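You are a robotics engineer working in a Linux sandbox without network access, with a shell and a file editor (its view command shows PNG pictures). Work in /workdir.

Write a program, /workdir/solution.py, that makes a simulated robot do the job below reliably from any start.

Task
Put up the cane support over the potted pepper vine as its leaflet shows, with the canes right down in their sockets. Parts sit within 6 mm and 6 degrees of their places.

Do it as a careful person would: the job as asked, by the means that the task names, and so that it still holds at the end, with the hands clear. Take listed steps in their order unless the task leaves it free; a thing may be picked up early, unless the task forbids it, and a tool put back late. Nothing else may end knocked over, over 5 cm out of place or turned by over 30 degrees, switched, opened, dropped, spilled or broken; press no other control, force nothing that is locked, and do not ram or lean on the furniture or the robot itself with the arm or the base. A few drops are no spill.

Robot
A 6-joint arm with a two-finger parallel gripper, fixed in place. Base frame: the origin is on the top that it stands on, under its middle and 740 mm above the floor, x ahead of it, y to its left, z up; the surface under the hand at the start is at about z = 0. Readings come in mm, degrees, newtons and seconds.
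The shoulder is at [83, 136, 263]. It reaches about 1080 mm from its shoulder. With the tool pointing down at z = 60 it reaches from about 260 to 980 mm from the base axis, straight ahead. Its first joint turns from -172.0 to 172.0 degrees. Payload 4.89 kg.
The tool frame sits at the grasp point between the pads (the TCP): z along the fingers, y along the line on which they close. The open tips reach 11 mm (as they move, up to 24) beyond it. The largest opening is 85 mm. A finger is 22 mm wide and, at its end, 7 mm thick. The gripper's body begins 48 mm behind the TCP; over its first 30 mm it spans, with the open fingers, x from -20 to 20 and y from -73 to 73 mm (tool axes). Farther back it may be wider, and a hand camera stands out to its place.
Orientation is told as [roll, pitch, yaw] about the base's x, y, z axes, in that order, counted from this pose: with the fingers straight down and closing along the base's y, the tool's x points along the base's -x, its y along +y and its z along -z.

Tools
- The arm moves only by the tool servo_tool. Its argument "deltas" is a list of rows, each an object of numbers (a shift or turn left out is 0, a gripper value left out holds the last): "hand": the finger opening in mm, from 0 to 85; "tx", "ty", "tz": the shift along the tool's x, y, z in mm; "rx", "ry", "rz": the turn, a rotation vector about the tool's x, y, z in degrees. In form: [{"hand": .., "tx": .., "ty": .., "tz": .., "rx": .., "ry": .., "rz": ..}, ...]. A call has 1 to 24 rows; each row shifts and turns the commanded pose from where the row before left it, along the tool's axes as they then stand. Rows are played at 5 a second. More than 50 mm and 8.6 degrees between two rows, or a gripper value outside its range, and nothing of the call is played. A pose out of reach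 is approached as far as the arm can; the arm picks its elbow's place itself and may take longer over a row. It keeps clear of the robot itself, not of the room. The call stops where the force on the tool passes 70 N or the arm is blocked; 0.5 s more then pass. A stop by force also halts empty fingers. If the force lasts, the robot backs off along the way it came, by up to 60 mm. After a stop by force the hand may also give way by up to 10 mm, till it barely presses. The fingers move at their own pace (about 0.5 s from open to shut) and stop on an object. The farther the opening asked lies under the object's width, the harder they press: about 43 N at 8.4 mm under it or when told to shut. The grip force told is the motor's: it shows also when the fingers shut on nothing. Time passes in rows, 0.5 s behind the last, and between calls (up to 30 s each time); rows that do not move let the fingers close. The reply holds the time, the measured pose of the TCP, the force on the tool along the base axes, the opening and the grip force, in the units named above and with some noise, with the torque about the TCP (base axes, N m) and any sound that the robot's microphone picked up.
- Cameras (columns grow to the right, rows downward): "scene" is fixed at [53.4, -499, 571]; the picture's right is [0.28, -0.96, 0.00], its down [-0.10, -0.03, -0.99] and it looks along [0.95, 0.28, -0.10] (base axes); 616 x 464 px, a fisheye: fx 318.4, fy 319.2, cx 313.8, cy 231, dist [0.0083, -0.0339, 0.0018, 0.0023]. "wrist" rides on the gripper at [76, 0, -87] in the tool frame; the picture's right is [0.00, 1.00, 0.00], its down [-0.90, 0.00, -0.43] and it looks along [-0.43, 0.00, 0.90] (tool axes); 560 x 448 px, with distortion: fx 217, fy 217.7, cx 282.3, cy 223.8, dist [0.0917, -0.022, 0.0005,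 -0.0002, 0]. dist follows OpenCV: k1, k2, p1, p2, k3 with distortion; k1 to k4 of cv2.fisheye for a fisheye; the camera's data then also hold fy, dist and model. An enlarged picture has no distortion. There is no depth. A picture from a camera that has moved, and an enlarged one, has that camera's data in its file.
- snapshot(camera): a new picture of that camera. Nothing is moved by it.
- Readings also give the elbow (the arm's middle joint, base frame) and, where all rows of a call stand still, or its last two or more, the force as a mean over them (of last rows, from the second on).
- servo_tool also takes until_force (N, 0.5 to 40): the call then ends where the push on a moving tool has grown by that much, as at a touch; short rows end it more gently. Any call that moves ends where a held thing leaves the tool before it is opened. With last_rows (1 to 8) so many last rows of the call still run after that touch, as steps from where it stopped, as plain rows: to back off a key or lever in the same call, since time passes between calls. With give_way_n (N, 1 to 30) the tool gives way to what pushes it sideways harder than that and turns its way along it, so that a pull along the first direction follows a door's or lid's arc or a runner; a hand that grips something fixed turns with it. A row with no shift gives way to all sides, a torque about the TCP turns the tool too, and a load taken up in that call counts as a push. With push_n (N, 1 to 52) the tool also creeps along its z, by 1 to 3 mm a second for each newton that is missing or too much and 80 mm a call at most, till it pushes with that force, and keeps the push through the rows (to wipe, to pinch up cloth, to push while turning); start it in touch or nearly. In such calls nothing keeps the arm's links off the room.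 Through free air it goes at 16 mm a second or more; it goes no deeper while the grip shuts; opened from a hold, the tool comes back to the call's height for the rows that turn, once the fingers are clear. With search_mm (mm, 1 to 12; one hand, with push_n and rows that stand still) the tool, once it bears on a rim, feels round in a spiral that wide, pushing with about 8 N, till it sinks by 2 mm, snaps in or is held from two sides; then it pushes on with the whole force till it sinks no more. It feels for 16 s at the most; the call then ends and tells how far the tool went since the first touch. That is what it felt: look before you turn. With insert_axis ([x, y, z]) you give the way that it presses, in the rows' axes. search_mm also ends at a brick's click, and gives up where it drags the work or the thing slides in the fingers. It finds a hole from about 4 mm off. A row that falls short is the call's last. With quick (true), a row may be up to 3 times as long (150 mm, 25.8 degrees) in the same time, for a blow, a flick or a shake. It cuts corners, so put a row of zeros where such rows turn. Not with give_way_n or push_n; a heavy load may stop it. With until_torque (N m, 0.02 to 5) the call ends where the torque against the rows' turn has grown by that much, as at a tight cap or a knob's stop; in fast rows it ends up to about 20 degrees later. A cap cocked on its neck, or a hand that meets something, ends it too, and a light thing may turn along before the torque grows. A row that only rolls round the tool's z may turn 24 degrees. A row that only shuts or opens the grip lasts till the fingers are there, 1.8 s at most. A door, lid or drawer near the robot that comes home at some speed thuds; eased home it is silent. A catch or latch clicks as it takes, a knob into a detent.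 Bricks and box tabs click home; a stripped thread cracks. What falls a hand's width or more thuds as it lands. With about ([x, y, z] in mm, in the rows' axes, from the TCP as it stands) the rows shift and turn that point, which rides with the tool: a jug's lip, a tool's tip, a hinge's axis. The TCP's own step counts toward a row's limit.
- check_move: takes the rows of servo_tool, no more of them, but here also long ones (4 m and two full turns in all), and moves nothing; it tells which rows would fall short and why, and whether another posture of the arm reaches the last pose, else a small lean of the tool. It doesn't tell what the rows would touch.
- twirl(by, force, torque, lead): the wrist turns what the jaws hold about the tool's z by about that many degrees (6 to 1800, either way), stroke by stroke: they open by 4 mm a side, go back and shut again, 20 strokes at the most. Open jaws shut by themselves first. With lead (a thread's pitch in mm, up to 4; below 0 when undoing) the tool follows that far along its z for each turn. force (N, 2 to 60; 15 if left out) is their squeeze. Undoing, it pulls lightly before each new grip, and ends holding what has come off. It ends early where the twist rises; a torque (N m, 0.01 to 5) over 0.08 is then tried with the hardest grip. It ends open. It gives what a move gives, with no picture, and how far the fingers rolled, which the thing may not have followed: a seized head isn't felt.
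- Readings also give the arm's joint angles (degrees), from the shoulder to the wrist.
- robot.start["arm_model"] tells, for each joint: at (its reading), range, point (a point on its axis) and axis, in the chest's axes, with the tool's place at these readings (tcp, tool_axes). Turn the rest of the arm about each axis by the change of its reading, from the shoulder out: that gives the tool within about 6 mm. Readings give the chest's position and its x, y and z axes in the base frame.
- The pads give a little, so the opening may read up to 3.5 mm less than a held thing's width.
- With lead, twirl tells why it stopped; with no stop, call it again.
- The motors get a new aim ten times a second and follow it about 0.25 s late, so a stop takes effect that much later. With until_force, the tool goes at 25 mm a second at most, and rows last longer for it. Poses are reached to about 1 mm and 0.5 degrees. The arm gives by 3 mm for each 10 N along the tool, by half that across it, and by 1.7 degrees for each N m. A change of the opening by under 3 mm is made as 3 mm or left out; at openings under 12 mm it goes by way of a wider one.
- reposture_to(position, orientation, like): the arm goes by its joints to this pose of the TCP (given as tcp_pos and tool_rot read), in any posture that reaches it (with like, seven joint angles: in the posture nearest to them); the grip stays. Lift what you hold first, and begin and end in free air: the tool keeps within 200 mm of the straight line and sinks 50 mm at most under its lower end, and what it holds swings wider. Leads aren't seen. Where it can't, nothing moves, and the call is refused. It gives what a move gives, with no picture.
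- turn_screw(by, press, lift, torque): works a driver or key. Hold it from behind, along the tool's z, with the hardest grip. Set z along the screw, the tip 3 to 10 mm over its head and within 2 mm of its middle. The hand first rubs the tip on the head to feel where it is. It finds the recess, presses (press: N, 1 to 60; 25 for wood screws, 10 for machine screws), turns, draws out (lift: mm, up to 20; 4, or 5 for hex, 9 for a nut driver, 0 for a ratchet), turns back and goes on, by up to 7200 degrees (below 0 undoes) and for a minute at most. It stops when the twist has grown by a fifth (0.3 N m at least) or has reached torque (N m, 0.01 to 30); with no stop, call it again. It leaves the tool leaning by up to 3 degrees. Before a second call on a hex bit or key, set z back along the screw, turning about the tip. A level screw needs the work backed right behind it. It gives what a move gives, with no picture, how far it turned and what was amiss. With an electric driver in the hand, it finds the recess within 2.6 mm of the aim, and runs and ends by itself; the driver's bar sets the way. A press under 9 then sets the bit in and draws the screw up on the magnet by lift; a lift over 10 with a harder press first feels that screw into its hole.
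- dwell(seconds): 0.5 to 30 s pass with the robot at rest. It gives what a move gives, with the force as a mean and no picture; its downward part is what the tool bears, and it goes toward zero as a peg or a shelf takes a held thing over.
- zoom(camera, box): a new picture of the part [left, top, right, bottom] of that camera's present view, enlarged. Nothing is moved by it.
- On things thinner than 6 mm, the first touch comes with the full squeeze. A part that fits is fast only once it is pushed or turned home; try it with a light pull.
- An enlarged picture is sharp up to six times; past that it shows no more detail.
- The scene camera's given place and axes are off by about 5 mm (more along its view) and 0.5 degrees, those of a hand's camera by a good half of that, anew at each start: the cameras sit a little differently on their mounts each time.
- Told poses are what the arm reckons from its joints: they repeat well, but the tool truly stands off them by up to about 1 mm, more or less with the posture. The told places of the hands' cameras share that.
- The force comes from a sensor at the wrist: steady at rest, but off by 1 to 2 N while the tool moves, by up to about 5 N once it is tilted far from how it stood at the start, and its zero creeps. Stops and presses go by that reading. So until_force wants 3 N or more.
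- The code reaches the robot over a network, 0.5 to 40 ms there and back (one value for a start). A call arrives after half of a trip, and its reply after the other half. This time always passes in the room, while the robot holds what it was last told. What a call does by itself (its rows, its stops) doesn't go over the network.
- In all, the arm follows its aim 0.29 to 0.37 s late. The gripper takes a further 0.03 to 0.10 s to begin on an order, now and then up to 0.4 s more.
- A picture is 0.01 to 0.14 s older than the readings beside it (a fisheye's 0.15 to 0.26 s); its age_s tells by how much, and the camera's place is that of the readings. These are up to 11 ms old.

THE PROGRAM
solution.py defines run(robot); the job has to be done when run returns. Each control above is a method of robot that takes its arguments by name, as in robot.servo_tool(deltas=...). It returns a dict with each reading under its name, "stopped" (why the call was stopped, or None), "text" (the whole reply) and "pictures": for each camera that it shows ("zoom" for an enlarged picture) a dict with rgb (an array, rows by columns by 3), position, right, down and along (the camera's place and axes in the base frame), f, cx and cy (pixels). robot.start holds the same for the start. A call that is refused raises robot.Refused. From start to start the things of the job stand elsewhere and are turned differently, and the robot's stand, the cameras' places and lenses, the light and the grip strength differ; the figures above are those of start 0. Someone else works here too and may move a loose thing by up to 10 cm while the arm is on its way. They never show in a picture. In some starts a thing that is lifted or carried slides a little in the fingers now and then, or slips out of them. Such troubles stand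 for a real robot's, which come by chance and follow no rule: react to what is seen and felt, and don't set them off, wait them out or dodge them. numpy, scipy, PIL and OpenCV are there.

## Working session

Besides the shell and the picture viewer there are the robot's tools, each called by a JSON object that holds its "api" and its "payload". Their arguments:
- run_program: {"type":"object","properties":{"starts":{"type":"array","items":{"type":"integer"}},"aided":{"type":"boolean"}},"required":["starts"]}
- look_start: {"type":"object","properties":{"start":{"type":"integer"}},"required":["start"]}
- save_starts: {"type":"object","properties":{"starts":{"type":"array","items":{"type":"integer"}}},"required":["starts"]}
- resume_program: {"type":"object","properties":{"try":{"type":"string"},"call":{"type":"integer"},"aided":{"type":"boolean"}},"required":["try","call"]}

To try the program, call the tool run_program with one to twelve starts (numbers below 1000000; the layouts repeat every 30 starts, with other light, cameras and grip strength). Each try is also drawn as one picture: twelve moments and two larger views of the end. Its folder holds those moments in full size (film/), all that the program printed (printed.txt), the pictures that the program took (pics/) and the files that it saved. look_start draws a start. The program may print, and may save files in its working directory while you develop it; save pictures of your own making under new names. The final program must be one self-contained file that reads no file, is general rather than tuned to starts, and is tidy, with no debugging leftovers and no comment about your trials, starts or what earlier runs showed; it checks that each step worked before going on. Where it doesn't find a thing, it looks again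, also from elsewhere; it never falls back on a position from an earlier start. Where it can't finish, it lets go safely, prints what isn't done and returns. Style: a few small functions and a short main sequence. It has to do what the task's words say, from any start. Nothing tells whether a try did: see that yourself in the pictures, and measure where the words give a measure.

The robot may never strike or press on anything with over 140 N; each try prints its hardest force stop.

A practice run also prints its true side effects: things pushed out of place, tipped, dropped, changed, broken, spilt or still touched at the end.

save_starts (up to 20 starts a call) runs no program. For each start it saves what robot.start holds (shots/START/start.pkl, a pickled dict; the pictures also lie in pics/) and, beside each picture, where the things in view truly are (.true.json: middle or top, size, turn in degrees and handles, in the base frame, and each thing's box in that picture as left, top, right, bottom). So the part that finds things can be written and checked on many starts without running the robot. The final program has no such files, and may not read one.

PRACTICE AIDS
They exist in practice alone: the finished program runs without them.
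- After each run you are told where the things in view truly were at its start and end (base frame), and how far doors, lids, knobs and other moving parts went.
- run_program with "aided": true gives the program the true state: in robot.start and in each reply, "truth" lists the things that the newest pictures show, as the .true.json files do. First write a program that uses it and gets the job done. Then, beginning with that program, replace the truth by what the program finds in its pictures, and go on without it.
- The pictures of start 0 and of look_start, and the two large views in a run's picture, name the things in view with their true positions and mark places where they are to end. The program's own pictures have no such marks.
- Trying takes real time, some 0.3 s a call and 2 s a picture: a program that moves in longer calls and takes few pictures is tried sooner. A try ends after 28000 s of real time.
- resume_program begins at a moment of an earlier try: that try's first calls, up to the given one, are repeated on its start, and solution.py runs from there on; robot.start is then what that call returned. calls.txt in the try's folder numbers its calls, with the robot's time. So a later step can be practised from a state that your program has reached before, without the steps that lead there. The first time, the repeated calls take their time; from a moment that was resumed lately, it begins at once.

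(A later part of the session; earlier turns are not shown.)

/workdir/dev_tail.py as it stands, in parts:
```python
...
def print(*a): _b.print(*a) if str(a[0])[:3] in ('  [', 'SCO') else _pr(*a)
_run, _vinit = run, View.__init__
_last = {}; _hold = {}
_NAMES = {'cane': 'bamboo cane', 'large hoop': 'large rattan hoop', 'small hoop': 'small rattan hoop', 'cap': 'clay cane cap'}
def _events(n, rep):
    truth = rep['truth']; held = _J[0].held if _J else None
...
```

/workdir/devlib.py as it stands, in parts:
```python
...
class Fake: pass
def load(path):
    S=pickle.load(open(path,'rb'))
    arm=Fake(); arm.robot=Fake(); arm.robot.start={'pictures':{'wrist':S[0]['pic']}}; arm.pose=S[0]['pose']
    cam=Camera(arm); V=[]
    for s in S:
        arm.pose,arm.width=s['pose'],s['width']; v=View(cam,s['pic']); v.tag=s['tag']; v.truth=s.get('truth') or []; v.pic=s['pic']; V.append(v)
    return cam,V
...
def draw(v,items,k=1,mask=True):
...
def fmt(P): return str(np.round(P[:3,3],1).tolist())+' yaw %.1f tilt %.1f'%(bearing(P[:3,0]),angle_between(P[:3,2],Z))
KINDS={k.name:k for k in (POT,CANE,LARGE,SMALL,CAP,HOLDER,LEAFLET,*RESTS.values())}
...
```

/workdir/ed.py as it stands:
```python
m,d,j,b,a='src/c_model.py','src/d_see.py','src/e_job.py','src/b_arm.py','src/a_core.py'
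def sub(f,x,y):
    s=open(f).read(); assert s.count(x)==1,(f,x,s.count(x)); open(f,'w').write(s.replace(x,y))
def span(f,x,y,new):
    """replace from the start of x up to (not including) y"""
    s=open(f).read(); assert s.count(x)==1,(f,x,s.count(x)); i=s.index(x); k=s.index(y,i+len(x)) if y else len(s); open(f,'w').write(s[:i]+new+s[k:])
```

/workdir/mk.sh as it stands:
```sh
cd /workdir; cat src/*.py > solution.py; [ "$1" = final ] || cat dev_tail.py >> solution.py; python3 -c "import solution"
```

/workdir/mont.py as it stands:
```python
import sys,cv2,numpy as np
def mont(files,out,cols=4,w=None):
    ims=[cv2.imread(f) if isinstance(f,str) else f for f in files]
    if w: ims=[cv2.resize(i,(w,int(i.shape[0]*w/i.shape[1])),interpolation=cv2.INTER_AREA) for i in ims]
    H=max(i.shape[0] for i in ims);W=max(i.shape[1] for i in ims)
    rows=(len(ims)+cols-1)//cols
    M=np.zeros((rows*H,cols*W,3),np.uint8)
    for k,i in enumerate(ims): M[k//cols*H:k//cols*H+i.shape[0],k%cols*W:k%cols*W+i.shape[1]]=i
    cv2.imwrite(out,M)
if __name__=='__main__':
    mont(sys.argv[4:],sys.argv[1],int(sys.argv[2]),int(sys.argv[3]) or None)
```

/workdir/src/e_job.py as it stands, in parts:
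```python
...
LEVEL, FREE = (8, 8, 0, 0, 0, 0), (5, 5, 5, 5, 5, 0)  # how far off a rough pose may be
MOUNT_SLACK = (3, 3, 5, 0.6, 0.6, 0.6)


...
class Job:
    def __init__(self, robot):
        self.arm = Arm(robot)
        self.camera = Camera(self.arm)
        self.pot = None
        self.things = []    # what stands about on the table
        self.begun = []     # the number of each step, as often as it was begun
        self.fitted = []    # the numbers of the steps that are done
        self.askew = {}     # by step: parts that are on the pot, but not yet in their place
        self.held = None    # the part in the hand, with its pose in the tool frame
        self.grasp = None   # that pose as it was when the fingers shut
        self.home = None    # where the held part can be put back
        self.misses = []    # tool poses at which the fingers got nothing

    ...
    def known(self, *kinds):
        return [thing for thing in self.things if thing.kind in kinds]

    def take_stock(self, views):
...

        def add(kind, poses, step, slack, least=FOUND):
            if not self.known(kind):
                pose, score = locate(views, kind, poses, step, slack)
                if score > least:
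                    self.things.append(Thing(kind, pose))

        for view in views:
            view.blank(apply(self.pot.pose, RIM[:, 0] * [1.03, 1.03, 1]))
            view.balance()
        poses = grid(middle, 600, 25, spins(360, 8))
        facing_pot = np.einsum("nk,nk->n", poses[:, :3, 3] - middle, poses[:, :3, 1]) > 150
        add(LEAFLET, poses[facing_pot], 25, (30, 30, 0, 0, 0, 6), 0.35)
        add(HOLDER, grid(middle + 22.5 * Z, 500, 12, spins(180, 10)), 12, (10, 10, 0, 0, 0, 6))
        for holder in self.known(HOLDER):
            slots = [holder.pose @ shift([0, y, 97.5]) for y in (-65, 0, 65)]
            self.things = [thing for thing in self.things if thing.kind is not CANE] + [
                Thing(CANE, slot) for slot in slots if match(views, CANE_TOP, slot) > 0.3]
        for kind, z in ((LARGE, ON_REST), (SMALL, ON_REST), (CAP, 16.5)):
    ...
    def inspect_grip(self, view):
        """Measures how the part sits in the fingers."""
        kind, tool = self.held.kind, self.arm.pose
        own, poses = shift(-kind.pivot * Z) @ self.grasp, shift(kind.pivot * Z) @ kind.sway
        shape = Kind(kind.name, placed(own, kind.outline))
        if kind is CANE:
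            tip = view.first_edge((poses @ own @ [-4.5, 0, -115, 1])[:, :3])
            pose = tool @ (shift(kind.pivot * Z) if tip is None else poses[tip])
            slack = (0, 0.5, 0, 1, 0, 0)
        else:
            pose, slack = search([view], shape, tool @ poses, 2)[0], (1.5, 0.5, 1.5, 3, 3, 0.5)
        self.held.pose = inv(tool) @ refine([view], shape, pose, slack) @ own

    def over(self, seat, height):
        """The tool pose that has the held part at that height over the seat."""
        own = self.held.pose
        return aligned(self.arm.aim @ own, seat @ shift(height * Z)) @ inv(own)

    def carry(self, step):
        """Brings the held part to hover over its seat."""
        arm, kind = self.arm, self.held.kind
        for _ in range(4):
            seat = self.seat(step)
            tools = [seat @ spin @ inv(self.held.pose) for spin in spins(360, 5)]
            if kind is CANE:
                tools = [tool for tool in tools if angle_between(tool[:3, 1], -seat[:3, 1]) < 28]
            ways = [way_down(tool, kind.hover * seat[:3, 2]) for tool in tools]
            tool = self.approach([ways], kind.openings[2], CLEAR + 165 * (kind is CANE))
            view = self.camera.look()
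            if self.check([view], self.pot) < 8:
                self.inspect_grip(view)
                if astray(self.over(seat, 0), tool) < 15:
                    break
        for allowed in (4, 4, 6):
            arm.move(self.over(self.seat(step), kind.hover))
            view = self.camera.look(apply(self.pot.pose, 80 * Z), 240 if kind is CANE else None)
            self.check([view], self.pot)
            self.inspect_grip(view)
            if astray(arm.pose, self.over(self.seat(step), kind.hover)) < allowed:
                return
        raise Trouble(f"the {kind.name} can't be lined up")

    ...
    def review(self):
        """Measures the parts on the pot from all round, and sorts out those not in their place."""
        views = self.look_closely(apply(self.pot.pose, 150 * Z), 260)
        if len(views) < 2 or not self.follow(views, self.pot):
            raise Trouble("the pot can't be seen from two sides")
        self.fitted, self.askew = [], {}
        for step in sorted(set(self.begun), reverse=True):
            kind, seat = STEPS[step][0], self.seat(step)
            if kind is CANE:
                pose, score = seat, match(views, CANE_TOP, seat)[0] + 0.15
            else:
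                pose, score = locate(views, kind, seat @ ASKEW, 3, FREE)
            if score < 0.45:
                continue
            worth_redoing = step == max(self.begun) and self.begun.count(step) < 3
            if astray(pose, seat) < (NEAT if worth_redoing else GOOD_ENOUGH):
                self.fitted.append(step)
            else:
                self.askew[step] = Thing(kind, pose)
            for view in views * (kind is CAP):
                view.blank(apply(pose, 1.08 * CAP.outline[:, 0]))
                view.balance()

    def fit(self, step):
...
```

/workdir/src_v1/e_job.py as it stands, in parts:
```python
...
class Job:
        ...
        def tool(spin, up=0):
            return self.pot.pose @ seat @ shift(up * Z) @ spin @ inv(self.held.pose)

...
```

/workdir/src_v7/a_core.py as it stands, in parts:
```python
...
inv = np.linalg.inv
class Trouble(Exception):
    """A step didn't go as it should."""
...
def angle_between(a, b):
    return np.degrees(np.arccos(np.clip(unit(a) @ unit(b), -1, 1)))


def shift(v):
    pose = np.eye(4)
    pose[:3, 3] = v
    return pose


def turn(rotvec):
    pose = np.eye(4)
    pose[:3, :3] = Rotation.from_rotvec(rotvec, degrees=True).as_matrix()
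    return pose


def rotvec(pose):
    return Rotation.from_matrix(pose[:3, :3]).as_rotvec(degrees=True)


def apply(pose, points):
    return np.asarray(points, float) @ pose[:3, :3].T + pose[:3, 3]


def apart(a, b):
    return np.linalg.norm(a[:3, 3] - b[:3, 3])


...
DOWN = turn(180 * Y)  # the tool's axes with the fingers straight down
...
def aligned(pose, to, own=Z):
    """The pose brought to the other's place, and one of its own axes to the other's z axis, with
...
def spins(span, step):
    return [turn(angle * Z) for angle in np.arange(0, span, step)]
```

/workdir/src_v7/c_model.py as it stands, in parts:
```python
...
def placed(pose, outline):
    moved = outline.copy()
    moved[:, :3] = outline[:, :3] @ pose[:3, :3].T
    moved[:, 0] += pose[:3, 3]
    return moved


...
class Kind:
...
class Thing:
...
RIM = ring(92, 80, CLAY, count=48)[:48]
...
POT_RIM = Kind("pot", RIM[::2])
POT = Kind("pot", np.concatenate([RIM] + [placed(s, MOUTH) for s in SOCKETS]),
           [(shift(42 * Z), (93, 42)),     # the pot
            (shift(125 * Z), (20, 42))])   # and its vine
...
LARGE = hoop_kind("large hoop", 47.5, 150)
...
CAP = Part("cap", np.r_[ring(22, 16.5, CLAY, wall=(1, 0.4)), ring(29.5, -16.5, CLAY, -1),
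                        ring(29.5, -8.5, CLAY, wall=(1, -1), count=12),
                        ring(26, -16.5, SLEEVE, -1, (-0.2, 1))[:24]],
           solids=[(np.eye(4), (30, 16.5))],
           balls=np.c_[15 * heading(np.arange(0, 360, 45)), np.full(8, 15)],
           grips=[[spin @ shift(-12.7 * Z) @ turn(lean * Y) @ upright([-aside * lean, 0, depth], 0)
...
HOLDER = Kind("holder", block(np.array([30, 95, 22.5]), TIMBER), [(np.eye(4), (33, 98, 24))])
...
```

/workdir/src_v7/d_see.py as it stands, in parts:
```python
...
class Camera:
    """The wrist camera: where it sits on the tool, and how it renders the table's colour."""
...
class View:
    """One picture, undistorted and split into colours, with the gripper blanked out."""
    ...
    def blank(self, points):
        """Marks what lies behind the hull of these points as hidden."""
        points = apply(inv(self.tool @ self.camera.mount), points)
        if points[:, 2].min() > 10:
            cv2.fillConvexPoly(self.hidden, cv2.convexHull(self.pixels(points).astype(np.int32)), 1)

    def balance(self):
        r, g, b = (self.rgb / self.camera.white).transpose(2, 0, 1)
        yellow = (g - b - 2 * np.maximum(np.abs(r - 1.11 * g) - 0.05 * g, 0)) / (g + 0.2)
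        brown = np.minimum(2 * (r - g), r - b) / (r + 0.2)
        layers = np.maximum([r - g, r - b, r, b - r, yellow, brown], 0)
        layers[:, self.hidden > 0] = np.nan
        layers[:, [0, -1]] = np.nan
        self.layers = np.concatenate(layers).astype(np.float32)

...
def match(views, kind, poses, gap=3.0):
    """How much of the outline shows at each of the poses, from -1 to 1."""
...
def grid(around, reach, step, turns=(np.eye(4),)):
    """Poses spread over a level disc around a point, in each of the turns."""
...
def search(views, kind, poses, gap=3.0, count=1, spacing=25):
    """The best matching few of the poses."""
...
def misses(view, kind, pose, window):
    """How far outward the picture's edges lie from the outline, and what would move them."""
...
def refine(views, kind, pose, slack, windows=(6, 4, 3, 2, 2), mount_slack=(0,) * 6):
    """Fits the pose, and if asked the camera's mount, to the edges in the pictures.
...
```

View /workdir/runs/071_start4031/film.png

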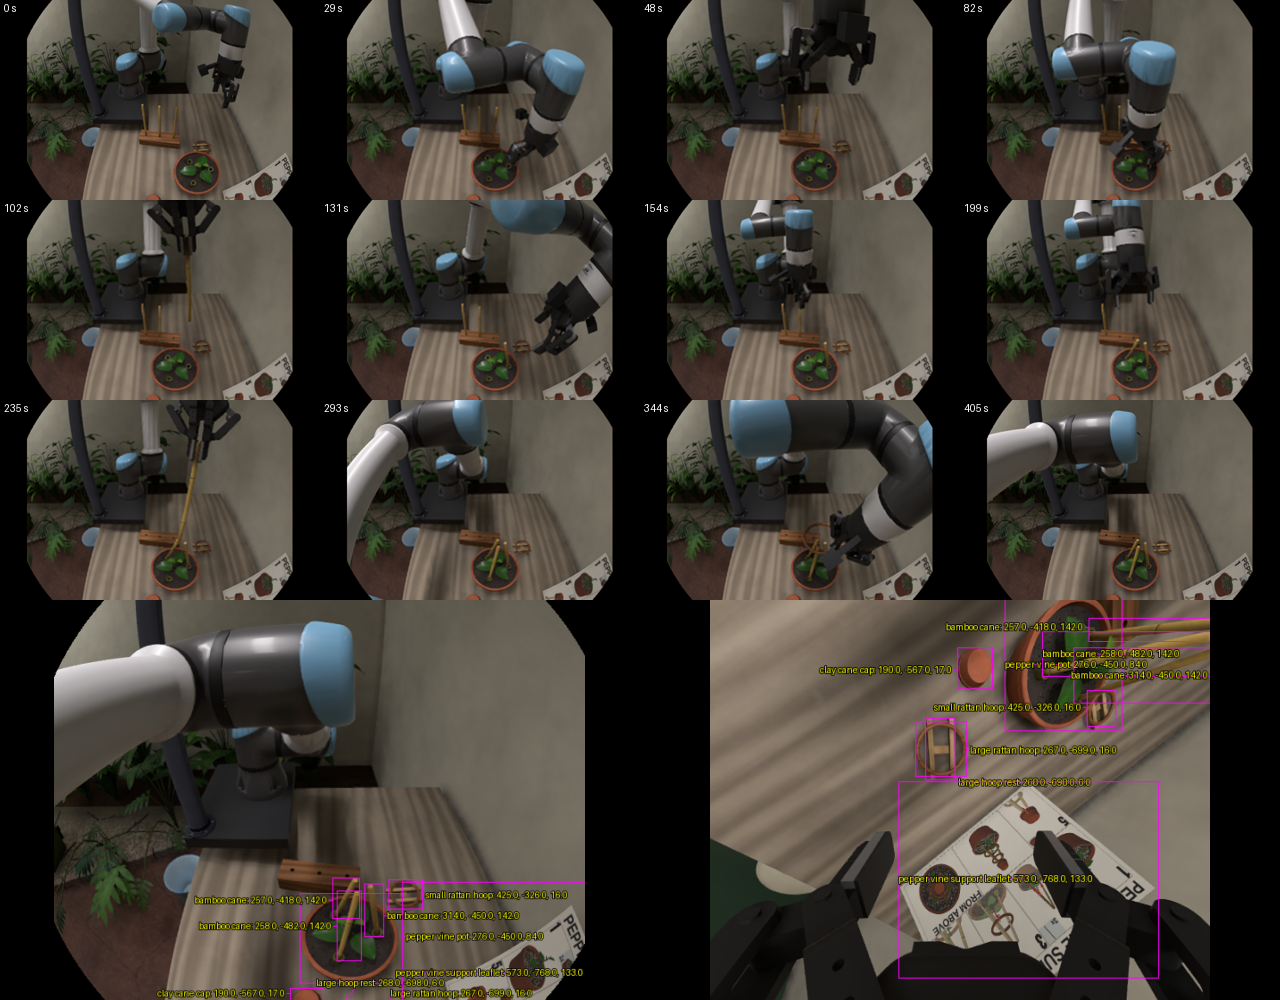

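```bash
cd /workdir; python3 - <<'E'
import glob,cv2,json
from mont import mont
ims=[]
for n in (243,254,257,260,264,269,273,277,281,285,338,343):
    f=f'runs/071_start4031/pics/{n}_wrist'
    im=cv2.imread(f+'.png'); j=json.load(open(f+'.json')); print(n,j['position'],j['along'],j['right'])
    cv2.putText(im,str(n),(5,24),0,.8,(0,255,255),2); ims.append(im)
mont(ims,'pics/m1.png',4,460)
E
```

```text
243 [138.1, -743.1, 174.6] [0.5626, 0.0239, -0.8264] [0.5548, 0.7302, 0.3989]
254 [254.3, -564.7, 418.9] [0.1887, 0.5263, -0.8291] [-0.4745, 0.788, 0.3923]
257 [253.5, -566.3, 357.9] [0.206, 0.5899, -0.7808] [-0.4839, 0.7549, 0.4427]
260 [257.1, -558.8, 380.6] [0.2027, 0.4855, -0.8505] [-0.4807, 0.8059, 0.3456]
264 [254.2, -566.3, 354.9] [0.2, 0.6015, -0.7734] [-0.4799, 0.7483, 0.4579]
269 [247.8, -557.8, 419.3] [0.2489, 0.4679, -0.8481] [-0.4139, 0.843, 0.3437]
273 [260.4, -566.5, 410.4] [0.1677, 0.6125, -0.7725] [-0.521, 0.7203, 0.458]
277 [248.1, -557.4, 420.3] [0.2456, 0.4665, -0.8498] [-0.4101, 0.8443, 0.345]
281 [260.7, -566.9, 410.9] [0.1617, 0.614, -0.7725] [-0.5163, 0.7198, 0.464]
285 [263.5, -560.5, 380.2] [0.1797, 0.4981, -0.8483] [-0.5235, 0.7786, 0.3462]
338 [244.0, -564.1, 355.7] [0.2483, 0.5809, -0.7752] [-0.4154, 0.7868, 0.4565]
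343 [248.3, -557.7, 379.8] [0.245, 0.4709, -0.8475] [-0.4123, 0.8418, 0.3484]
```

View /workdir/pics/m1.png

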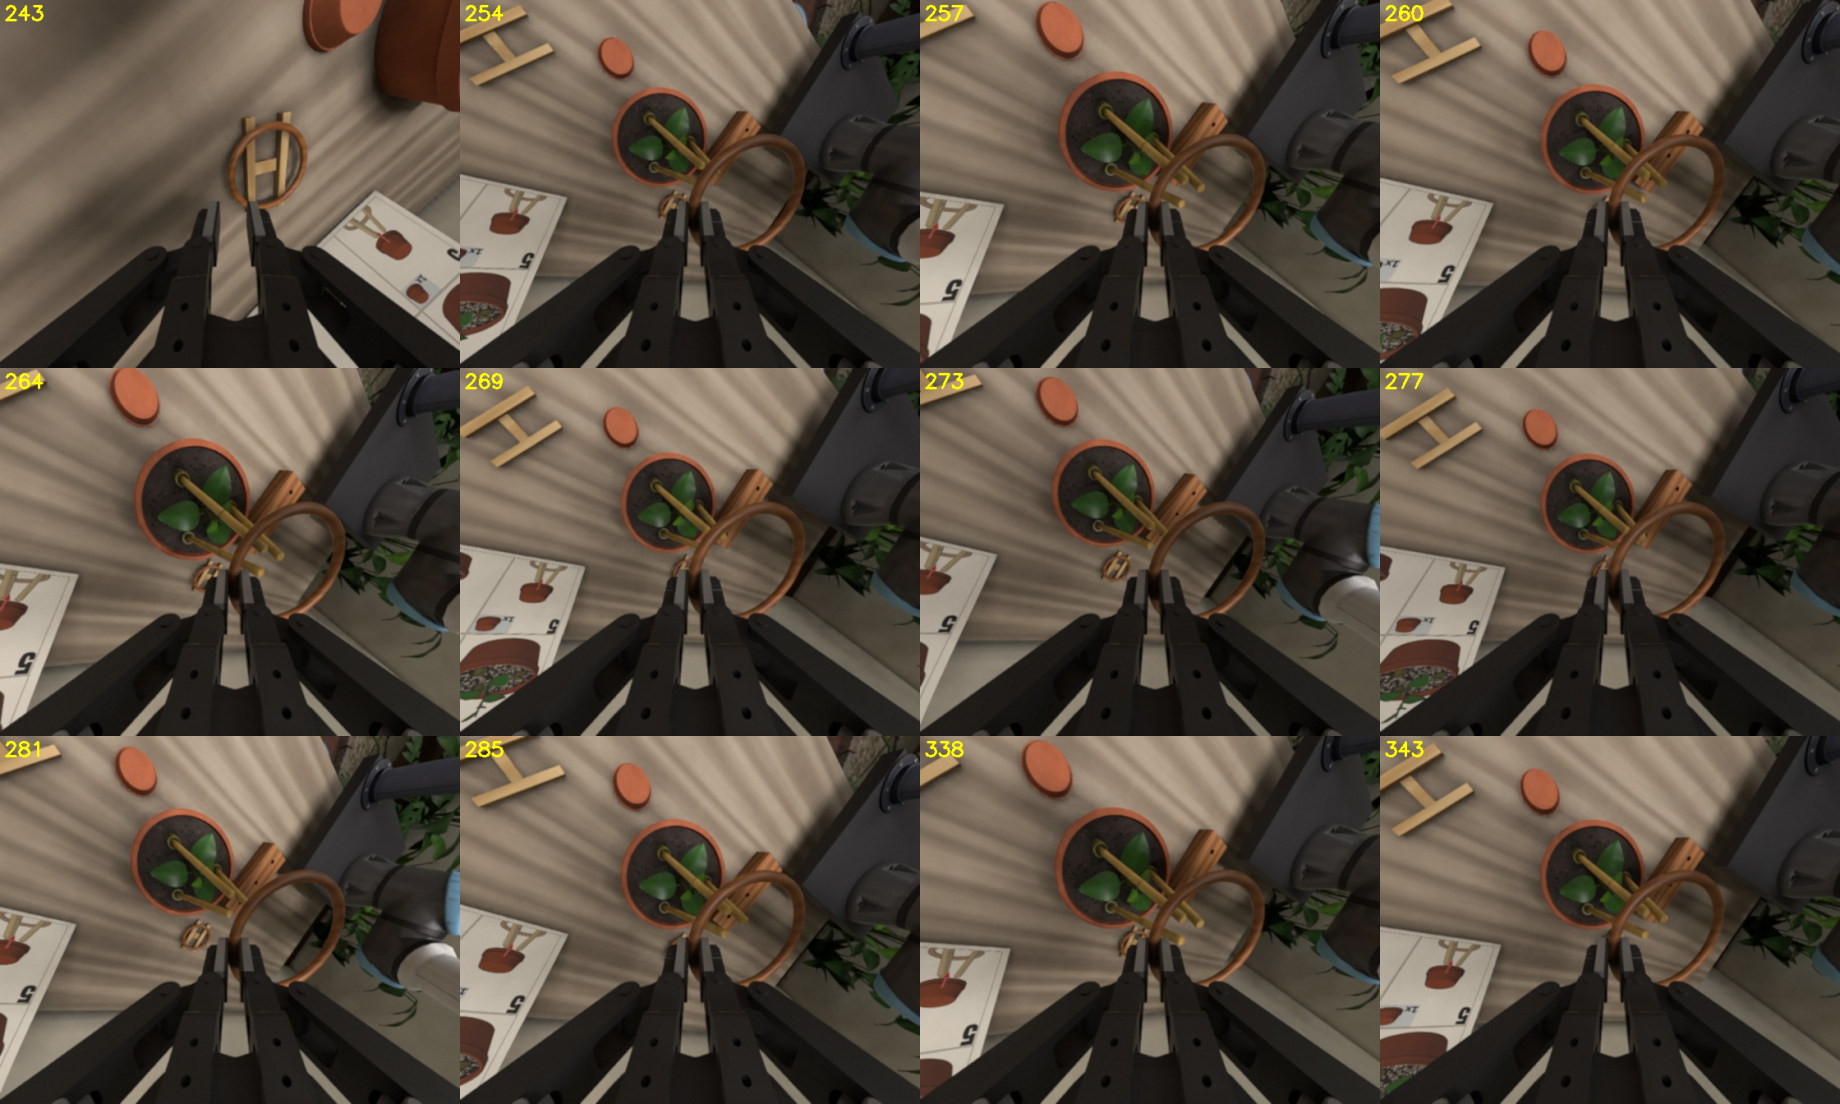

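```bash
cd /workdir; cat > t49.py <<'E'
from devlib import *
import json
np.set_printoptions(precision=2,suppress=True,linewidth=170)
R='runs/071_start4031/pics/'
def pic(name):
    p=json.load(open(R+name+'.json')); p['rgb']=cv2.imread(R+name+'.png')[...,::-1].copy()
    if 'dist' in p: p['dist']=np.array(p['dist'])
    return p
def campose(p):
    ax=Rotation.from_matrix(np.c_[p['right'],p['down'],p['along']]); return shift(p['position'])@turn(ax.as_rotvec(degrees=True))
S0=pickle.load(open('runs/069_start381/shots.pkl','rb'))
told=inv(S0[0]['pose'])@campose(S0[0]['pic'])
arm=Fake(); arm.robot=Fake(); p0=pic('000_wrist'); arm.robot.start={'pictures':{'wrist':p0}}; arm.pose=campose(p0)@inv(told); arm.width=85
cam=Camera(arm)
def view(name,w=85):
    p=pic(name); arm.pose=campose(p)@inv(told); arm.width=w; return View(cam,p)
high=[view(f'0{n}_wrist') for n in (44,49,54)]; low=[view(f'0{n}_zoom') for n in (58,63,68)]
cam.white=np.nanmedian(np.concatenate([v.rgb[v.hidden==0] for v in high]),axis=0)
for v in high+low: v.balance()
pose=shift([276,-450,0])
pose=refine(high+low,POT_RIM,pose,LEVEL,(10,8,6,4),MOUNT_SLACK)
pose,=search(low,POT,grid(pose[:3,3],0,1,spins(120,2)),1.6)
pose=refine(high+low,POT,pose,(3,3,0,0,0,3),(3,2,1.5,1.5),MOUNT_SLACK)
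print(fmt(pose),(inv(told)@cam.mount)[:3,3],rotvec(inv(told)@cam.mount))
v=view('243_wrist',19); hoop=shift([268,-698,15.5]); tool=v.tool@shift(70*Z)
grip=min((g for g in LARGE.grips[0]),key=lambda g:apart(hoop@g,tool)+np.linalg.norm(rotvec(inv(hoop@g)@tool)))
print('grip',angle_between(grip[:3,2],-Z))
class J(Job):
    def __init__(s): pass
job=J(); job.arm=arm; job.grasp=aligned(DOWN,inv(grip)); job.held=Thing(LARGE,job.grasp)
if __name__=='__main__':
  ims=[]
  for n in (254,257,260,264,269,273,277,281,285,338,343):
    v=view(f'{n}_wrist',8.5); job.inspect_grip(v); P=job.held.pose
    print(n,P[:3,3],rotvec(P@inv(job.grasp)),match([v],LARGE,v.tool@P,2))
    if n in (254,257,260,264): ims.append(draw(v,[(LARGE,v.tool@P)],3)[380:1000,740:1360])
  mont(ims,'pics/m1.png',4,450)
E
python3 t49.py
```

```text
[277.1, -448.6, 0.0] yaw 0.7 tilt 0.0 [-1.37  2.02  1.36] [ 0.26  0.19 -0.01]
grip 23.000000000269967
254 [ 0.38 43.99 37.45] [-2.59 -1.16 -0.07] [0.79]
257 [ 0.58 44.07 37.35] [-2.77 -1.03 -0.07] [0.77]
260 [ 0.94 41.82 25.87] [ 4.98  2.79 -0.05] [0.64]
264 [ 0.63 44.07 37.33] [-2.72 -0.69 -0.07] [0.79]
269 [ 0.55 43.99 37.43] [-2.61 -1.06 -0.08] [0.73]
273 [ 0.47 43.92 37.62] [-2.21 -1.06 -0.08] [0.97]
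277 [ 0.63 43.98 37.42] [-2.49 -1.08 -0.08] [0.74]
281 [ 0.45 43.92 37.62] [-2.32 -0.92 -0.07] [0.97]
285 [ 0.59 44.03 37.87] [-2.33 -1.71 -0.08] [0.62]
338 [ 0.63 43.99 37.74] [-2.38 -0.99 -0.08] [0.82]
343 [ 0.62 43.94 38.05] [-2.01 -1.52 -0.08] [0.63]
```

View /workdir/pics/m1.png

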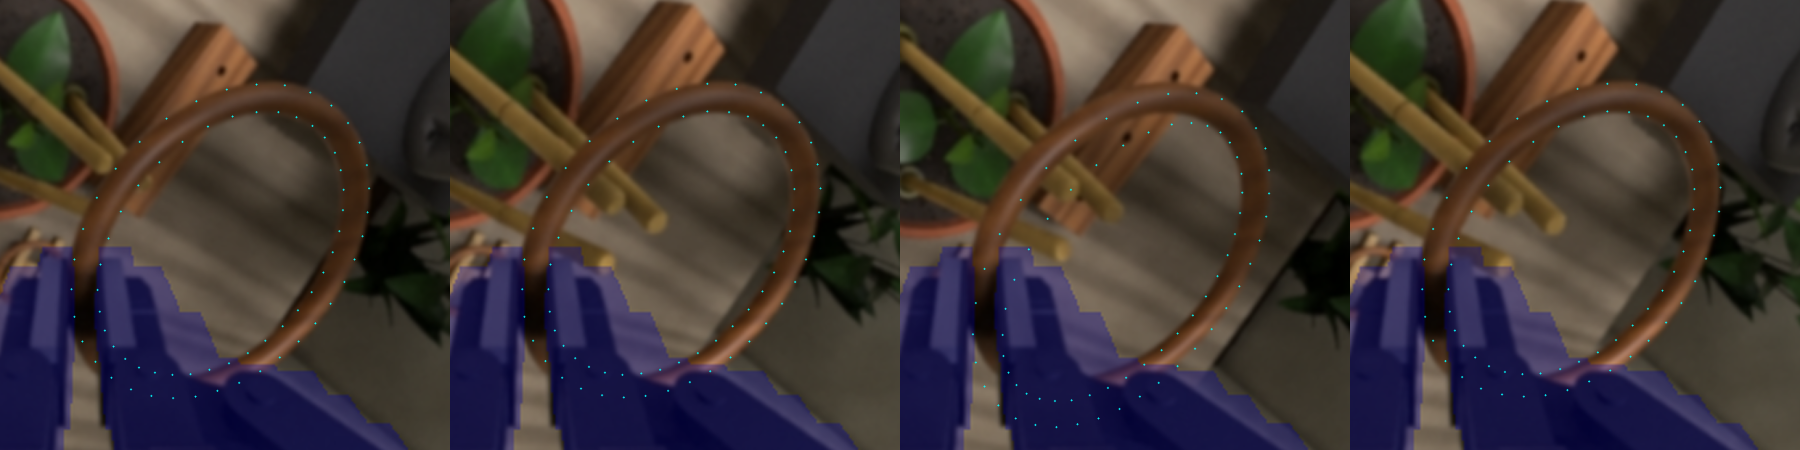

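```bash
cd /workdir; cat > t50.py <<'E'
from devlib import *
from multiprocessing import Pool
NAMES={'large hoop':'large rattan hoop','small hoop':'small rattan hoop','cap':'clay cane cap'}
def fits(view,kind,grasp,prev):
    tool=view.tool
    own, poses = shift(-kind.pivot * Z) @ grasp, shift(kind.pivot * Z) @ kind.sway
    shape = Kind(kind.name, placed(own, kind.outline)); slack=(1.5,.5,1.5,3,3,.5)
    a=refine([view],shape,search([view], shape, tool @ poses, 2)[0],slack)
    b=refine([view],shape,tool@prev@inv(own),slack)
    return [(inv(tool)@p@own,match([view],shape,p,2)[0]) for p in (a,b)]
def one(path):
    S=pickle.load(open(path,'rb'))
    if len(S)<2 or 'grasp' not in S[-1]: return []
    arm=Fake(); arm.robot=Fake(); arm.robot.start={'pictures':{'wrist':S[0]['pic']}}; arm.pose=S[0]['pose']
    cam=Camera(arm); out=[]
    for s in S[1:]:
        if not s['held'] or s['held'][0] not in NAMES or s['tag'] not in ('carry','fit','put_back') or not s['truth'] or s['width']<4: continue
        t=[t for t in s['truth'] if t['name']==NAMES[s['held'][0]]]
        if not t: continue
        t=t[0]; cam.mount,cam.white=s['mount'],s['white']; arm.pose,arm.width=s['pose'],s['width']; v=View(cam,s['pic']); kind=KINDS[s['held'][0]]
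        r=fits(v,kind,s['grasp'],s['held'][1])
        for n,p in s['things']:
            if n=='holder': v.blank(apply(p,HOLDER.outline[:,0]*1.05)); v.balance()
        r+=fits(v,kind,s['grasp'],s['held'][1])
        out.append((path[14:26],s['call'],kind.name,[(np.linalg.norm((v.tool@p)[:3,3]-t['centre']),abs(angle_between((v.tool@p)[:3,2],Z)-t['tilt']),sc) for p,sc in r]))
    return out
if __name__=='__main__':
    paths=[p for p in sorted(glob.glob('/workdir/runs/0[4-6]*/shots.pkl')) if int(p[14:17])>=47]
    with Pool(2) as P: R=sum(P.map(one,paths,1),[])
    pickle.dump(R,open('/tmp/r50.pkl','wb')); print(len(paths),len(R))
E
time python3 t50.py; cat > t51.py <<'E'
import pickle,numpy as np
R=pickle.load(open('/tmp/r50.pkl','rb'))
for kind in ('large hoop','small hoop','cap'):
    A=np.array([r[3] for r in R if r[2]==kind]); print(kind,len(A))
    for name,o in (('plain',0),('blank',2)):
        for m in (-9,0,.05,.1,.15,.2,9):
            pick=np.where((A[:,o,2]>A[:,o+1,2]+m)[:,None],A[:,o],A[:,o+1])
            print('  ',name,m,'pos>4: %d >6: %d tilt>3: %d >5: %d mean %.2f %.2f'%((pick[:,0]>4).sum(),(pick[:,0]>6).sum(),(pick[:,1]>3).sum(),(pick[:,1]>5).sum(),*pick[:,:2].mean(0)))
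E
python3 t51.py
```

```text
114 432
large hoop 147
   plain -9 pos>4: 0 >6: 0 tilt>3: 1 >5: 0 mean 1.52 0.62
   plain 0 pos>4: 0 >6: 0 tilt>3: 1 >5: 0 mean 1.41 0.57
   plain 0.05 pos>4: 0 >6: 0 tilt>3: 1 >5: 0 mean 1.28 0.56
   plain 0.1 pos>4: 0 >6: 0 tilt>3: 1 >5: 0 mean 1.28 0.56
   plain 0.15 pos>4: 0 >6: 0 tilt>3: 1 >5: 0 mean 1.27 0.55
   plain 0.2 pos>4: 0 >6: 0 tilt>3: 1 >5: 0 mean 1.27 0.55
   plain 9 pos>4: 2 >6: 2 tilt>3: 3 >5: 2 mean 1.51 0.86
   blank -9 pos>4: 0 >6: 0 tilt>3: 1 >5: 0 mean 1.52 0.64
   blank 0 pos>4: 0 >6: 0 tilt>3: 1 >5: 0 mean 1.39 0.58
   blank 0.05 pos>4: 0 >6: 0 tilt>3: 1 >5: 0 mean 1.29 0.57
   blank 0.1 pos>4: 0 >6: 0 tilt>3: 1 >5: 0 mean 1.28 0.56
   blank 0.15 pos>4: 0 >6: 0 tilt>3: 1 >5: 0 mean 1.27 0.55
   blank 0.2 pos>4: 0 >6: 0 tilt>3: 1 >5: 0 mean 1.27 0.55
   blank 9 pos>4: 3 >6: 2 tilt>3: 3 >5: 2 mean 1.55 0.88
small hoop 135
   plain -9 pos>4: 1 >6: 0 tilt>3: 0 >5: 0 mean 1.55 0.70
   plain 0 pos>4: 1 >6: 0 tilt>3: 0 >5: 0 mean 1.39 0.65
   plain 0.05 pos>4: 0 >6: 0 tilt>3: 0 >5: 0 mean 1.33 0.60
   plain 0.1 pos>4: 0 >6: 0 tilt>3: 0 >5: 0 mean 1.32 0.57
   plain 0.15 pos>4: 0 >6: 0 tilt>3: 0 >5: 0 mean 1.32 0.57
   plain 0.2 pos>4: 0 >6: 0 tilt>3: 0 >5: 0 mean 1.32 0.57
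   plain 9 pos>4: 2 >6: 2 tilt>3: 2 >5: 2 mean 1.54 0.83
   blank -9 pos>4: 1 >6: 0 tilt>3: 1 >5: 1 mean 1.58 0.73
   blank 0 pos>4: 1 >6: 0 tilt>3: 0 >5: 0 mean 1.42 0.64
   blank 0.05 pos>4: 0 >6: 0 tilt>3: 0 >5: 0 mean 1.32 0.60
   blank 0.1 pos>4: 0 >6: 0 tilt>3: 0 >5: 0 mean 1.31 0.57
   blank 0.15 pos>4: 0 >6: 0 tilt>3: 0 >5: 0 mean 1.31 0.57
   blank 0.2 pos>4: 0 >6: 0 tilt>3: 0 >5: 0 mean 1.31 0.57
   blank 9 pos>4: 2 >6: 2 tilt>3: 2 >5: 2 mean 1.54 0.83
cap 150
   plain -9 pos>4: 5 >6: 2 tilt>3: 2 >5: 1 mean 1.30 1.60
   plain 0 pos>4: 4 >6: 1 tilt>3: 2 >5: 1 mean 1.28 1.63
   plain 0.05 pos>4: 3 >6: 1 tilt>3: 2 >5: 1 mean 1.27 1.62
   plain 0.1 pos>4: 2 >6: 1 tilt>3: 1 >5: 1 mean 1.24 1.59
   plain 0.15 pos>4: 2 >6: 1 tilt>3: 1 >5: 1 mean 1.24 1.59
   plain 0.2 pos>4: 2 >6: 1 tilt>3: 1 >5: 1 mean 1.24 1.59
   plain 9 pos>4: 2 >6: 0 tilt>3: 2 >5: 2 mean 1.22 1.62
   blank -9 pos>4: 5 >6: 2 tilt>3: 2 >5: 1 mean 1.30 1.60
   blank 0 pos>4: 4 >6: 1 tilt>3: 2 >5: 1 mean 1.28 1.64
   blank 0.05 pos>4: 3 >6: 1 tilt>3: 2 >5: 1 mean 1.27 1.63
   blank 0.1 pos>4: 2 >6: 1 tilt>3: 1 >5: 1 mean 1.24 1.60
   blank 0.15 pos>4: 2 >6: 1 tilt>3: 1 >5: 1 mean 1.24 1.60
   blank 0.2 pos>4: 2 >6: 1 tilt>3: 1 >5: 1 mean 1.24 1.60
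   blank 9 pos>4: 2 >6: 0 tilt>3: 2 >5: 2 mean 1.22 1.62
real	0m27.821s
user	0m43.359s
sys	0m7.818s
```

```bash
cd /workdir; cat > e26.py <<'E'
from ed import *
span(j,'''            pose = tool @ (shift(kind.pivot * Z) if tip is None''','''    def over(self''','''            pose = tool @ (shift(kind.pivot * Z) if tip is None else poses[tip])
            pose = refine([view], shape, pose, (0, 0.5, 0, 1, 0, 0))
        else:  # it counts as having slid only if that fits the picture clearly better
            guesses = [tool @ self.held.pose @ inv(own)] + search([view], shape, tool @ poses, 2)
            kept, slid = (refine([view], shape, guess, IN_HAND) for guess in guesses)
            pose = slid if np.diff(match([view], shape, [kept, slid], 2))[0] > 0.1 else kept
        self.held.pose = inv(tool) @ pose @ own

''')
sub(j,'''MOUNT_SLACK = (3, 3, 5, 0.6, 0.6, 0.6)
''','''IN_HAND, MOUNT_SLACK = (1.5, 0.5, 1.5, 3, 3, 0.5), (3, 3, 5, 0.6, 0.6, 0.6)
''')
sub(j,'''        raise Trouble(f"the {kind.name} can't be lined up")''','''        self.misses.append(tool)
        raise Trouble(f"the {kind.name} can't be lined up")''')
sub(j,'''# tool poses at which the fingers got nothing''','''# tool poses from which a part couldn't be taken or lined up''')
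E
python3 e26.py; awk 'length>100' src/*.py; cat > t52.py <<'E'
from t49 import *
m0=cam.mount; w0=cam.white; rng=np.random.default_rng(0)
for trial in range(14):
    cam.mount=m0@shift(rng.normal(0,.4,3))@turn(rng.normal(0,.1,3)); cam.white=w0*rng.normal(1,.01,3); job.held=Thing(LARGE,job.grasp); out=[]
    for n in (254,260,285,343,269,277,257,260,285,343):
        v=view(f'{n}_wrist',8.5); job.inspect_grip(v); out.append('%.0f/%.0f'%(job.held.pose[2,3],rotvec(job.held.pose@inv(job.grasp))[0]))
    print(*out)
E
python3 t52.py
```

```text
[277.1, -448.6, 0.0] yaw 0.7 tilt 0.0 [-1.37  2.02  1.36] [ 0.26  0.19 -0.01]
grip 23.000000000269967
36/-2 36/-2 36/-2 35/-1 35/-2 35/-2 34/-2 35/-2 35/-1 35/-1
36/-2 36/-2 26/5 27/5 27/4 27/5 38/-3 38/-2 39/-2 39/-2
35/-1 35/-2 35/-2 35/-1 34/-2 34/-2 34/-2 34/-2 35/-2 35/-1
37/-2 37/-2 38/-2 38/-1 38/-2 39/-2 39/-3 39/-3 39/-2 40/-2
37/-1 37/-2 38/-2 38/-1 38/-2 39/-2 39/-3 40/-3 40/-2 40/-2
36/-1 35/-2 35/-2 36/-1 35/-2 35/-2 35/-2 35/-2 35/-2 35/-1
37/-1 37/-2 37/-2 36/-1 35/-2 35/-2 35/-2 35/-1 35/-1 35/-1
36/-2 35/-2 35/-2 35/-1 34/-2 34/-2 34/-2 34/-2 34/-2 35/-1
36/-1 36/-2 36/-2 36/-1 36/-2 35/-2 35/-2 35/-2 35/-1 35/-1
36/-2 36/-2 37/-2 37/-1 37/-2 36/-2 36/-3 36/-2 36/-2 36/-2
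36/-2 35/-2 35/-2 35/-1 34/-2 34/-2 34/-2 34/-2 34/-2 34/-1
37/-1 37/-2 27/5 27/5 27/5 27/5 27/5 27/5 27/5 28/4
37/-2 37/-2 37/-2 38/-1 38/-2 39/-2 38/-3 38/-2 39/-2 39/-2
35/-2 35/-2 35/-2 35/-1 35/-2 35/-2 34/-2 35/-2 35/-2 35/-1
```

```bash
cd /workdir; cat > e27.py <<'E'
from ed import *
sub(d,'''    def balance(self):''','''    def ignore(self, points):
        self.blank(points)
        self.balance()

    def balance(self):''')
sub(j,'''            view.blank(apply(self.pot.pose, RIM[:, 0] * [1.03, 1.03, 1]))
            view.balance()
''','''            view.ignore(apply(self.pot.pose, RIM[:, 0] * [1.03, 1.03, 1]))
''')
sub(j,'''                view.blank(apply(pose, 1.08 * CAP.outline[:, 0]))
                view.balance()
''','''                view.ignore(apply(pose, 1.08 * CAP.outline[:, 0]))
''')
sub(j,'''        else:  # it counts as having slid only if that fits the picture clearly better
            guesses =''','''        else:
            for holder in self.known(HOLDER):  # its wood has much the same colour
                view.ignore(apply(holder.pose, 1.05 * HOLDER.outline[:, 0]))
            guesses =''')
sub(j,'''            pose = slid if np.diff(match([view], shape, [kept, slid], 2))[0] > 0.1 else kept
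''','''            gain, = np.diff(match([view], shape, [kept, slid], 2))
            pose = slid if gain > 0.1 else kept
''')
E
python3 e27.py; awk 'length>100' src/*.py; sed -i 's/^m0=cam.mount/job.things=[Thing(HOLDER,shift([223,-273,22.5])@turn(-99*Z))]; m0=cam.mount/; s/range(14)/range(24)/' t52.py; python3 t52.py; python3 - <<'E'
from t49 import *
job.things=[Thing(HOLDER,shift([223,-273,22.5])@turn(-99*Z))]; ims=[]
for n in (254,260,285,343):
    v=view(f'{n}_wrist',8.5); job.inspect_grip(v); P=job.held.pose; print(match([v],LARGE,v.tool@P,2))
    ims.append(draw(v,[(LARGE,v.tool@P)],3)[380:1000,740:1360])
mont(ims,'pics/m1.png',4,400)
E
```

```text
[277.1, -448.6, 0.0] yaw 0.7 tilt 0.0 [-1.37  2.02  1.36] [ 0.26  0.19 -0.01]
grip 23.000000000269967
36/-1 36/-2 36/-1 35/-1 35/-2 35/-2 34/-2 35/-1 35/-1 35/-1
36/-1 36/-2 36/-2 36/-1 35/-2 35/-2 34/-2 34/-2 35/-1 35/-1
35/-1 35/-1 35/-1 35/-1 34/-2 34/-2 34/-2 34/-2 35/-1 35/-1
36/-1 36/-2 37/-2 37/-2 37/-2 36/-2 36/-2 35/-2 35/-2 35/-1
37/-1 37/-1 37/-2 37/-1 36/-2 35/-2 35/-2 35/-1 35/-1 35/-1
35/-1 35/-1 35/-1 36/-1 35/-2 35/-2 35/-2 35/-2 35/-2 35/-1
37/-1 37/-1 38/-1 38/-1 37/-2 37/-2 36/-2 36/-2 36/-2 36/-1
36/-2 35/-2 35/-2 35/-1 35/-2 34/-2 34/-2 34/-2 34/-1 35/-1
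36/-1 36/-2 36/-1 36/-1 36/-2 36/-2 36/-2 36/-2 36/-2 36/-1
36/-2 36/-2 36/-2 36/-2 36/-2 35/-2 35/-2 34/-2 34/-2 35/-1
35/-1 36/-2 36/-2 37/-2 36/-2 36/-2 35/-2 35/-2 35/-2 35/-1
36/-1 37/-1 37/-1 37/-1 36/-2 36/-2 35/-2 35/-2 35/-2 35/-1
36/-1 37/-1 37/-1 37/-1 37/-2 36/-2 36/-2 36/-2 35/-2 35/-1
35/-1 35/-2 35/-1 35/-1 35/-2 35/-2 34/-2 35/-2 35/-1 35/-1
36/-1 37/-1 37/-2 38/-1 37/-2 36/-2 36/-2 36/-2 36/-2 35/-1
35/-2 34/-2 35/-2 35/-1 34/-2 34/-2 34/-2 34/-2 34/-2 35/-1
36/-2 36/-2 36/-2 37/-2 36/-2 36/-2 36/-2 35/-2 35/-2 35/-1
36/-1 36/-2 37/-2 37/-1 36/-2 36/-2 35/-2 35/-2 35/-2 35/-1
36/-1 36/-1 36/-1 36/-1 35/-2 35/-1 35/-2 35/-1 35/-1 36/-1
35/-1 35/-1 35/-1 35/-1 35/-1 35/-2 34/-2 34/-1 35/-1 35/-1
36/-1 37/-1 37/-2 37/-1 37/-2 36/-2 36/-2 36/-2 36/-2 36/-1
36/-1 36/-2 37/-2 37/-1 36/-2 36/-2 35/-2 35/-2 35/-1 35/-1
36/-1 36/-1 36/-2 36/-1 35/-2 35/-2 34/-2 34/-1 34/-1 35/-1
36/-1 36/-2 36/-2 36/-1 35/-2 35/-2 35/-2 35/-2 35/-2 35/-1
[277.1, -448.6, 0.0] yaw 0.7 tilt 0.0 [-1.37  2.02  1.36] [ 0.26  0.19 -0.01]
grip 23.000000000269967
[0.84]
[0.77]
[0.75]
[0.79]
```

View /workdir/pics/m1.png

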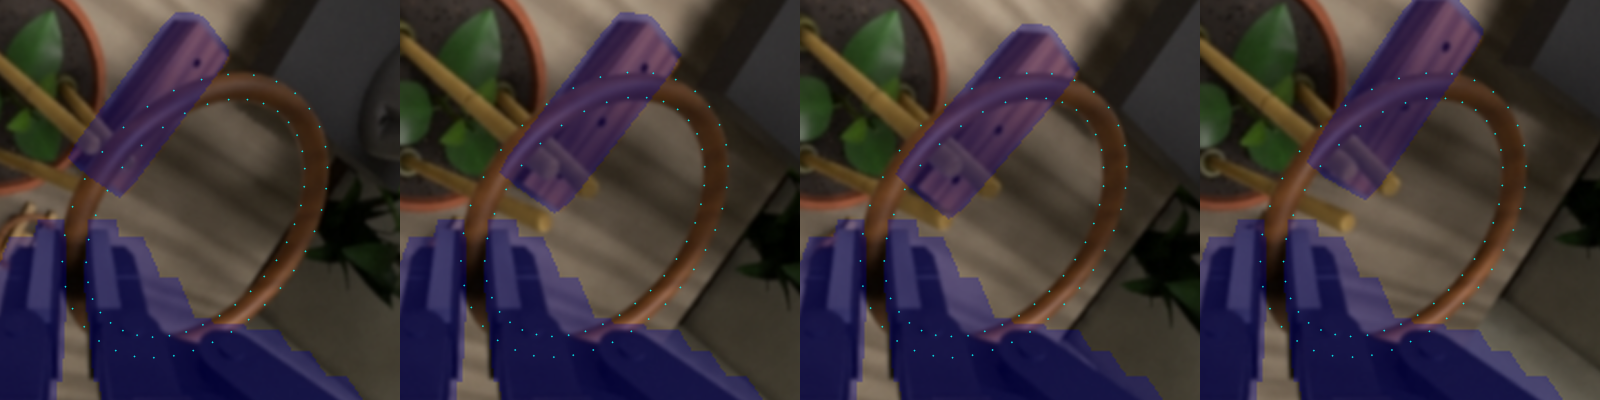

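```bash
cd /workdir; sh mk.sh final; cp solution.py final_v3.py; cp -r src src_v8
```

```text
(no output)
```

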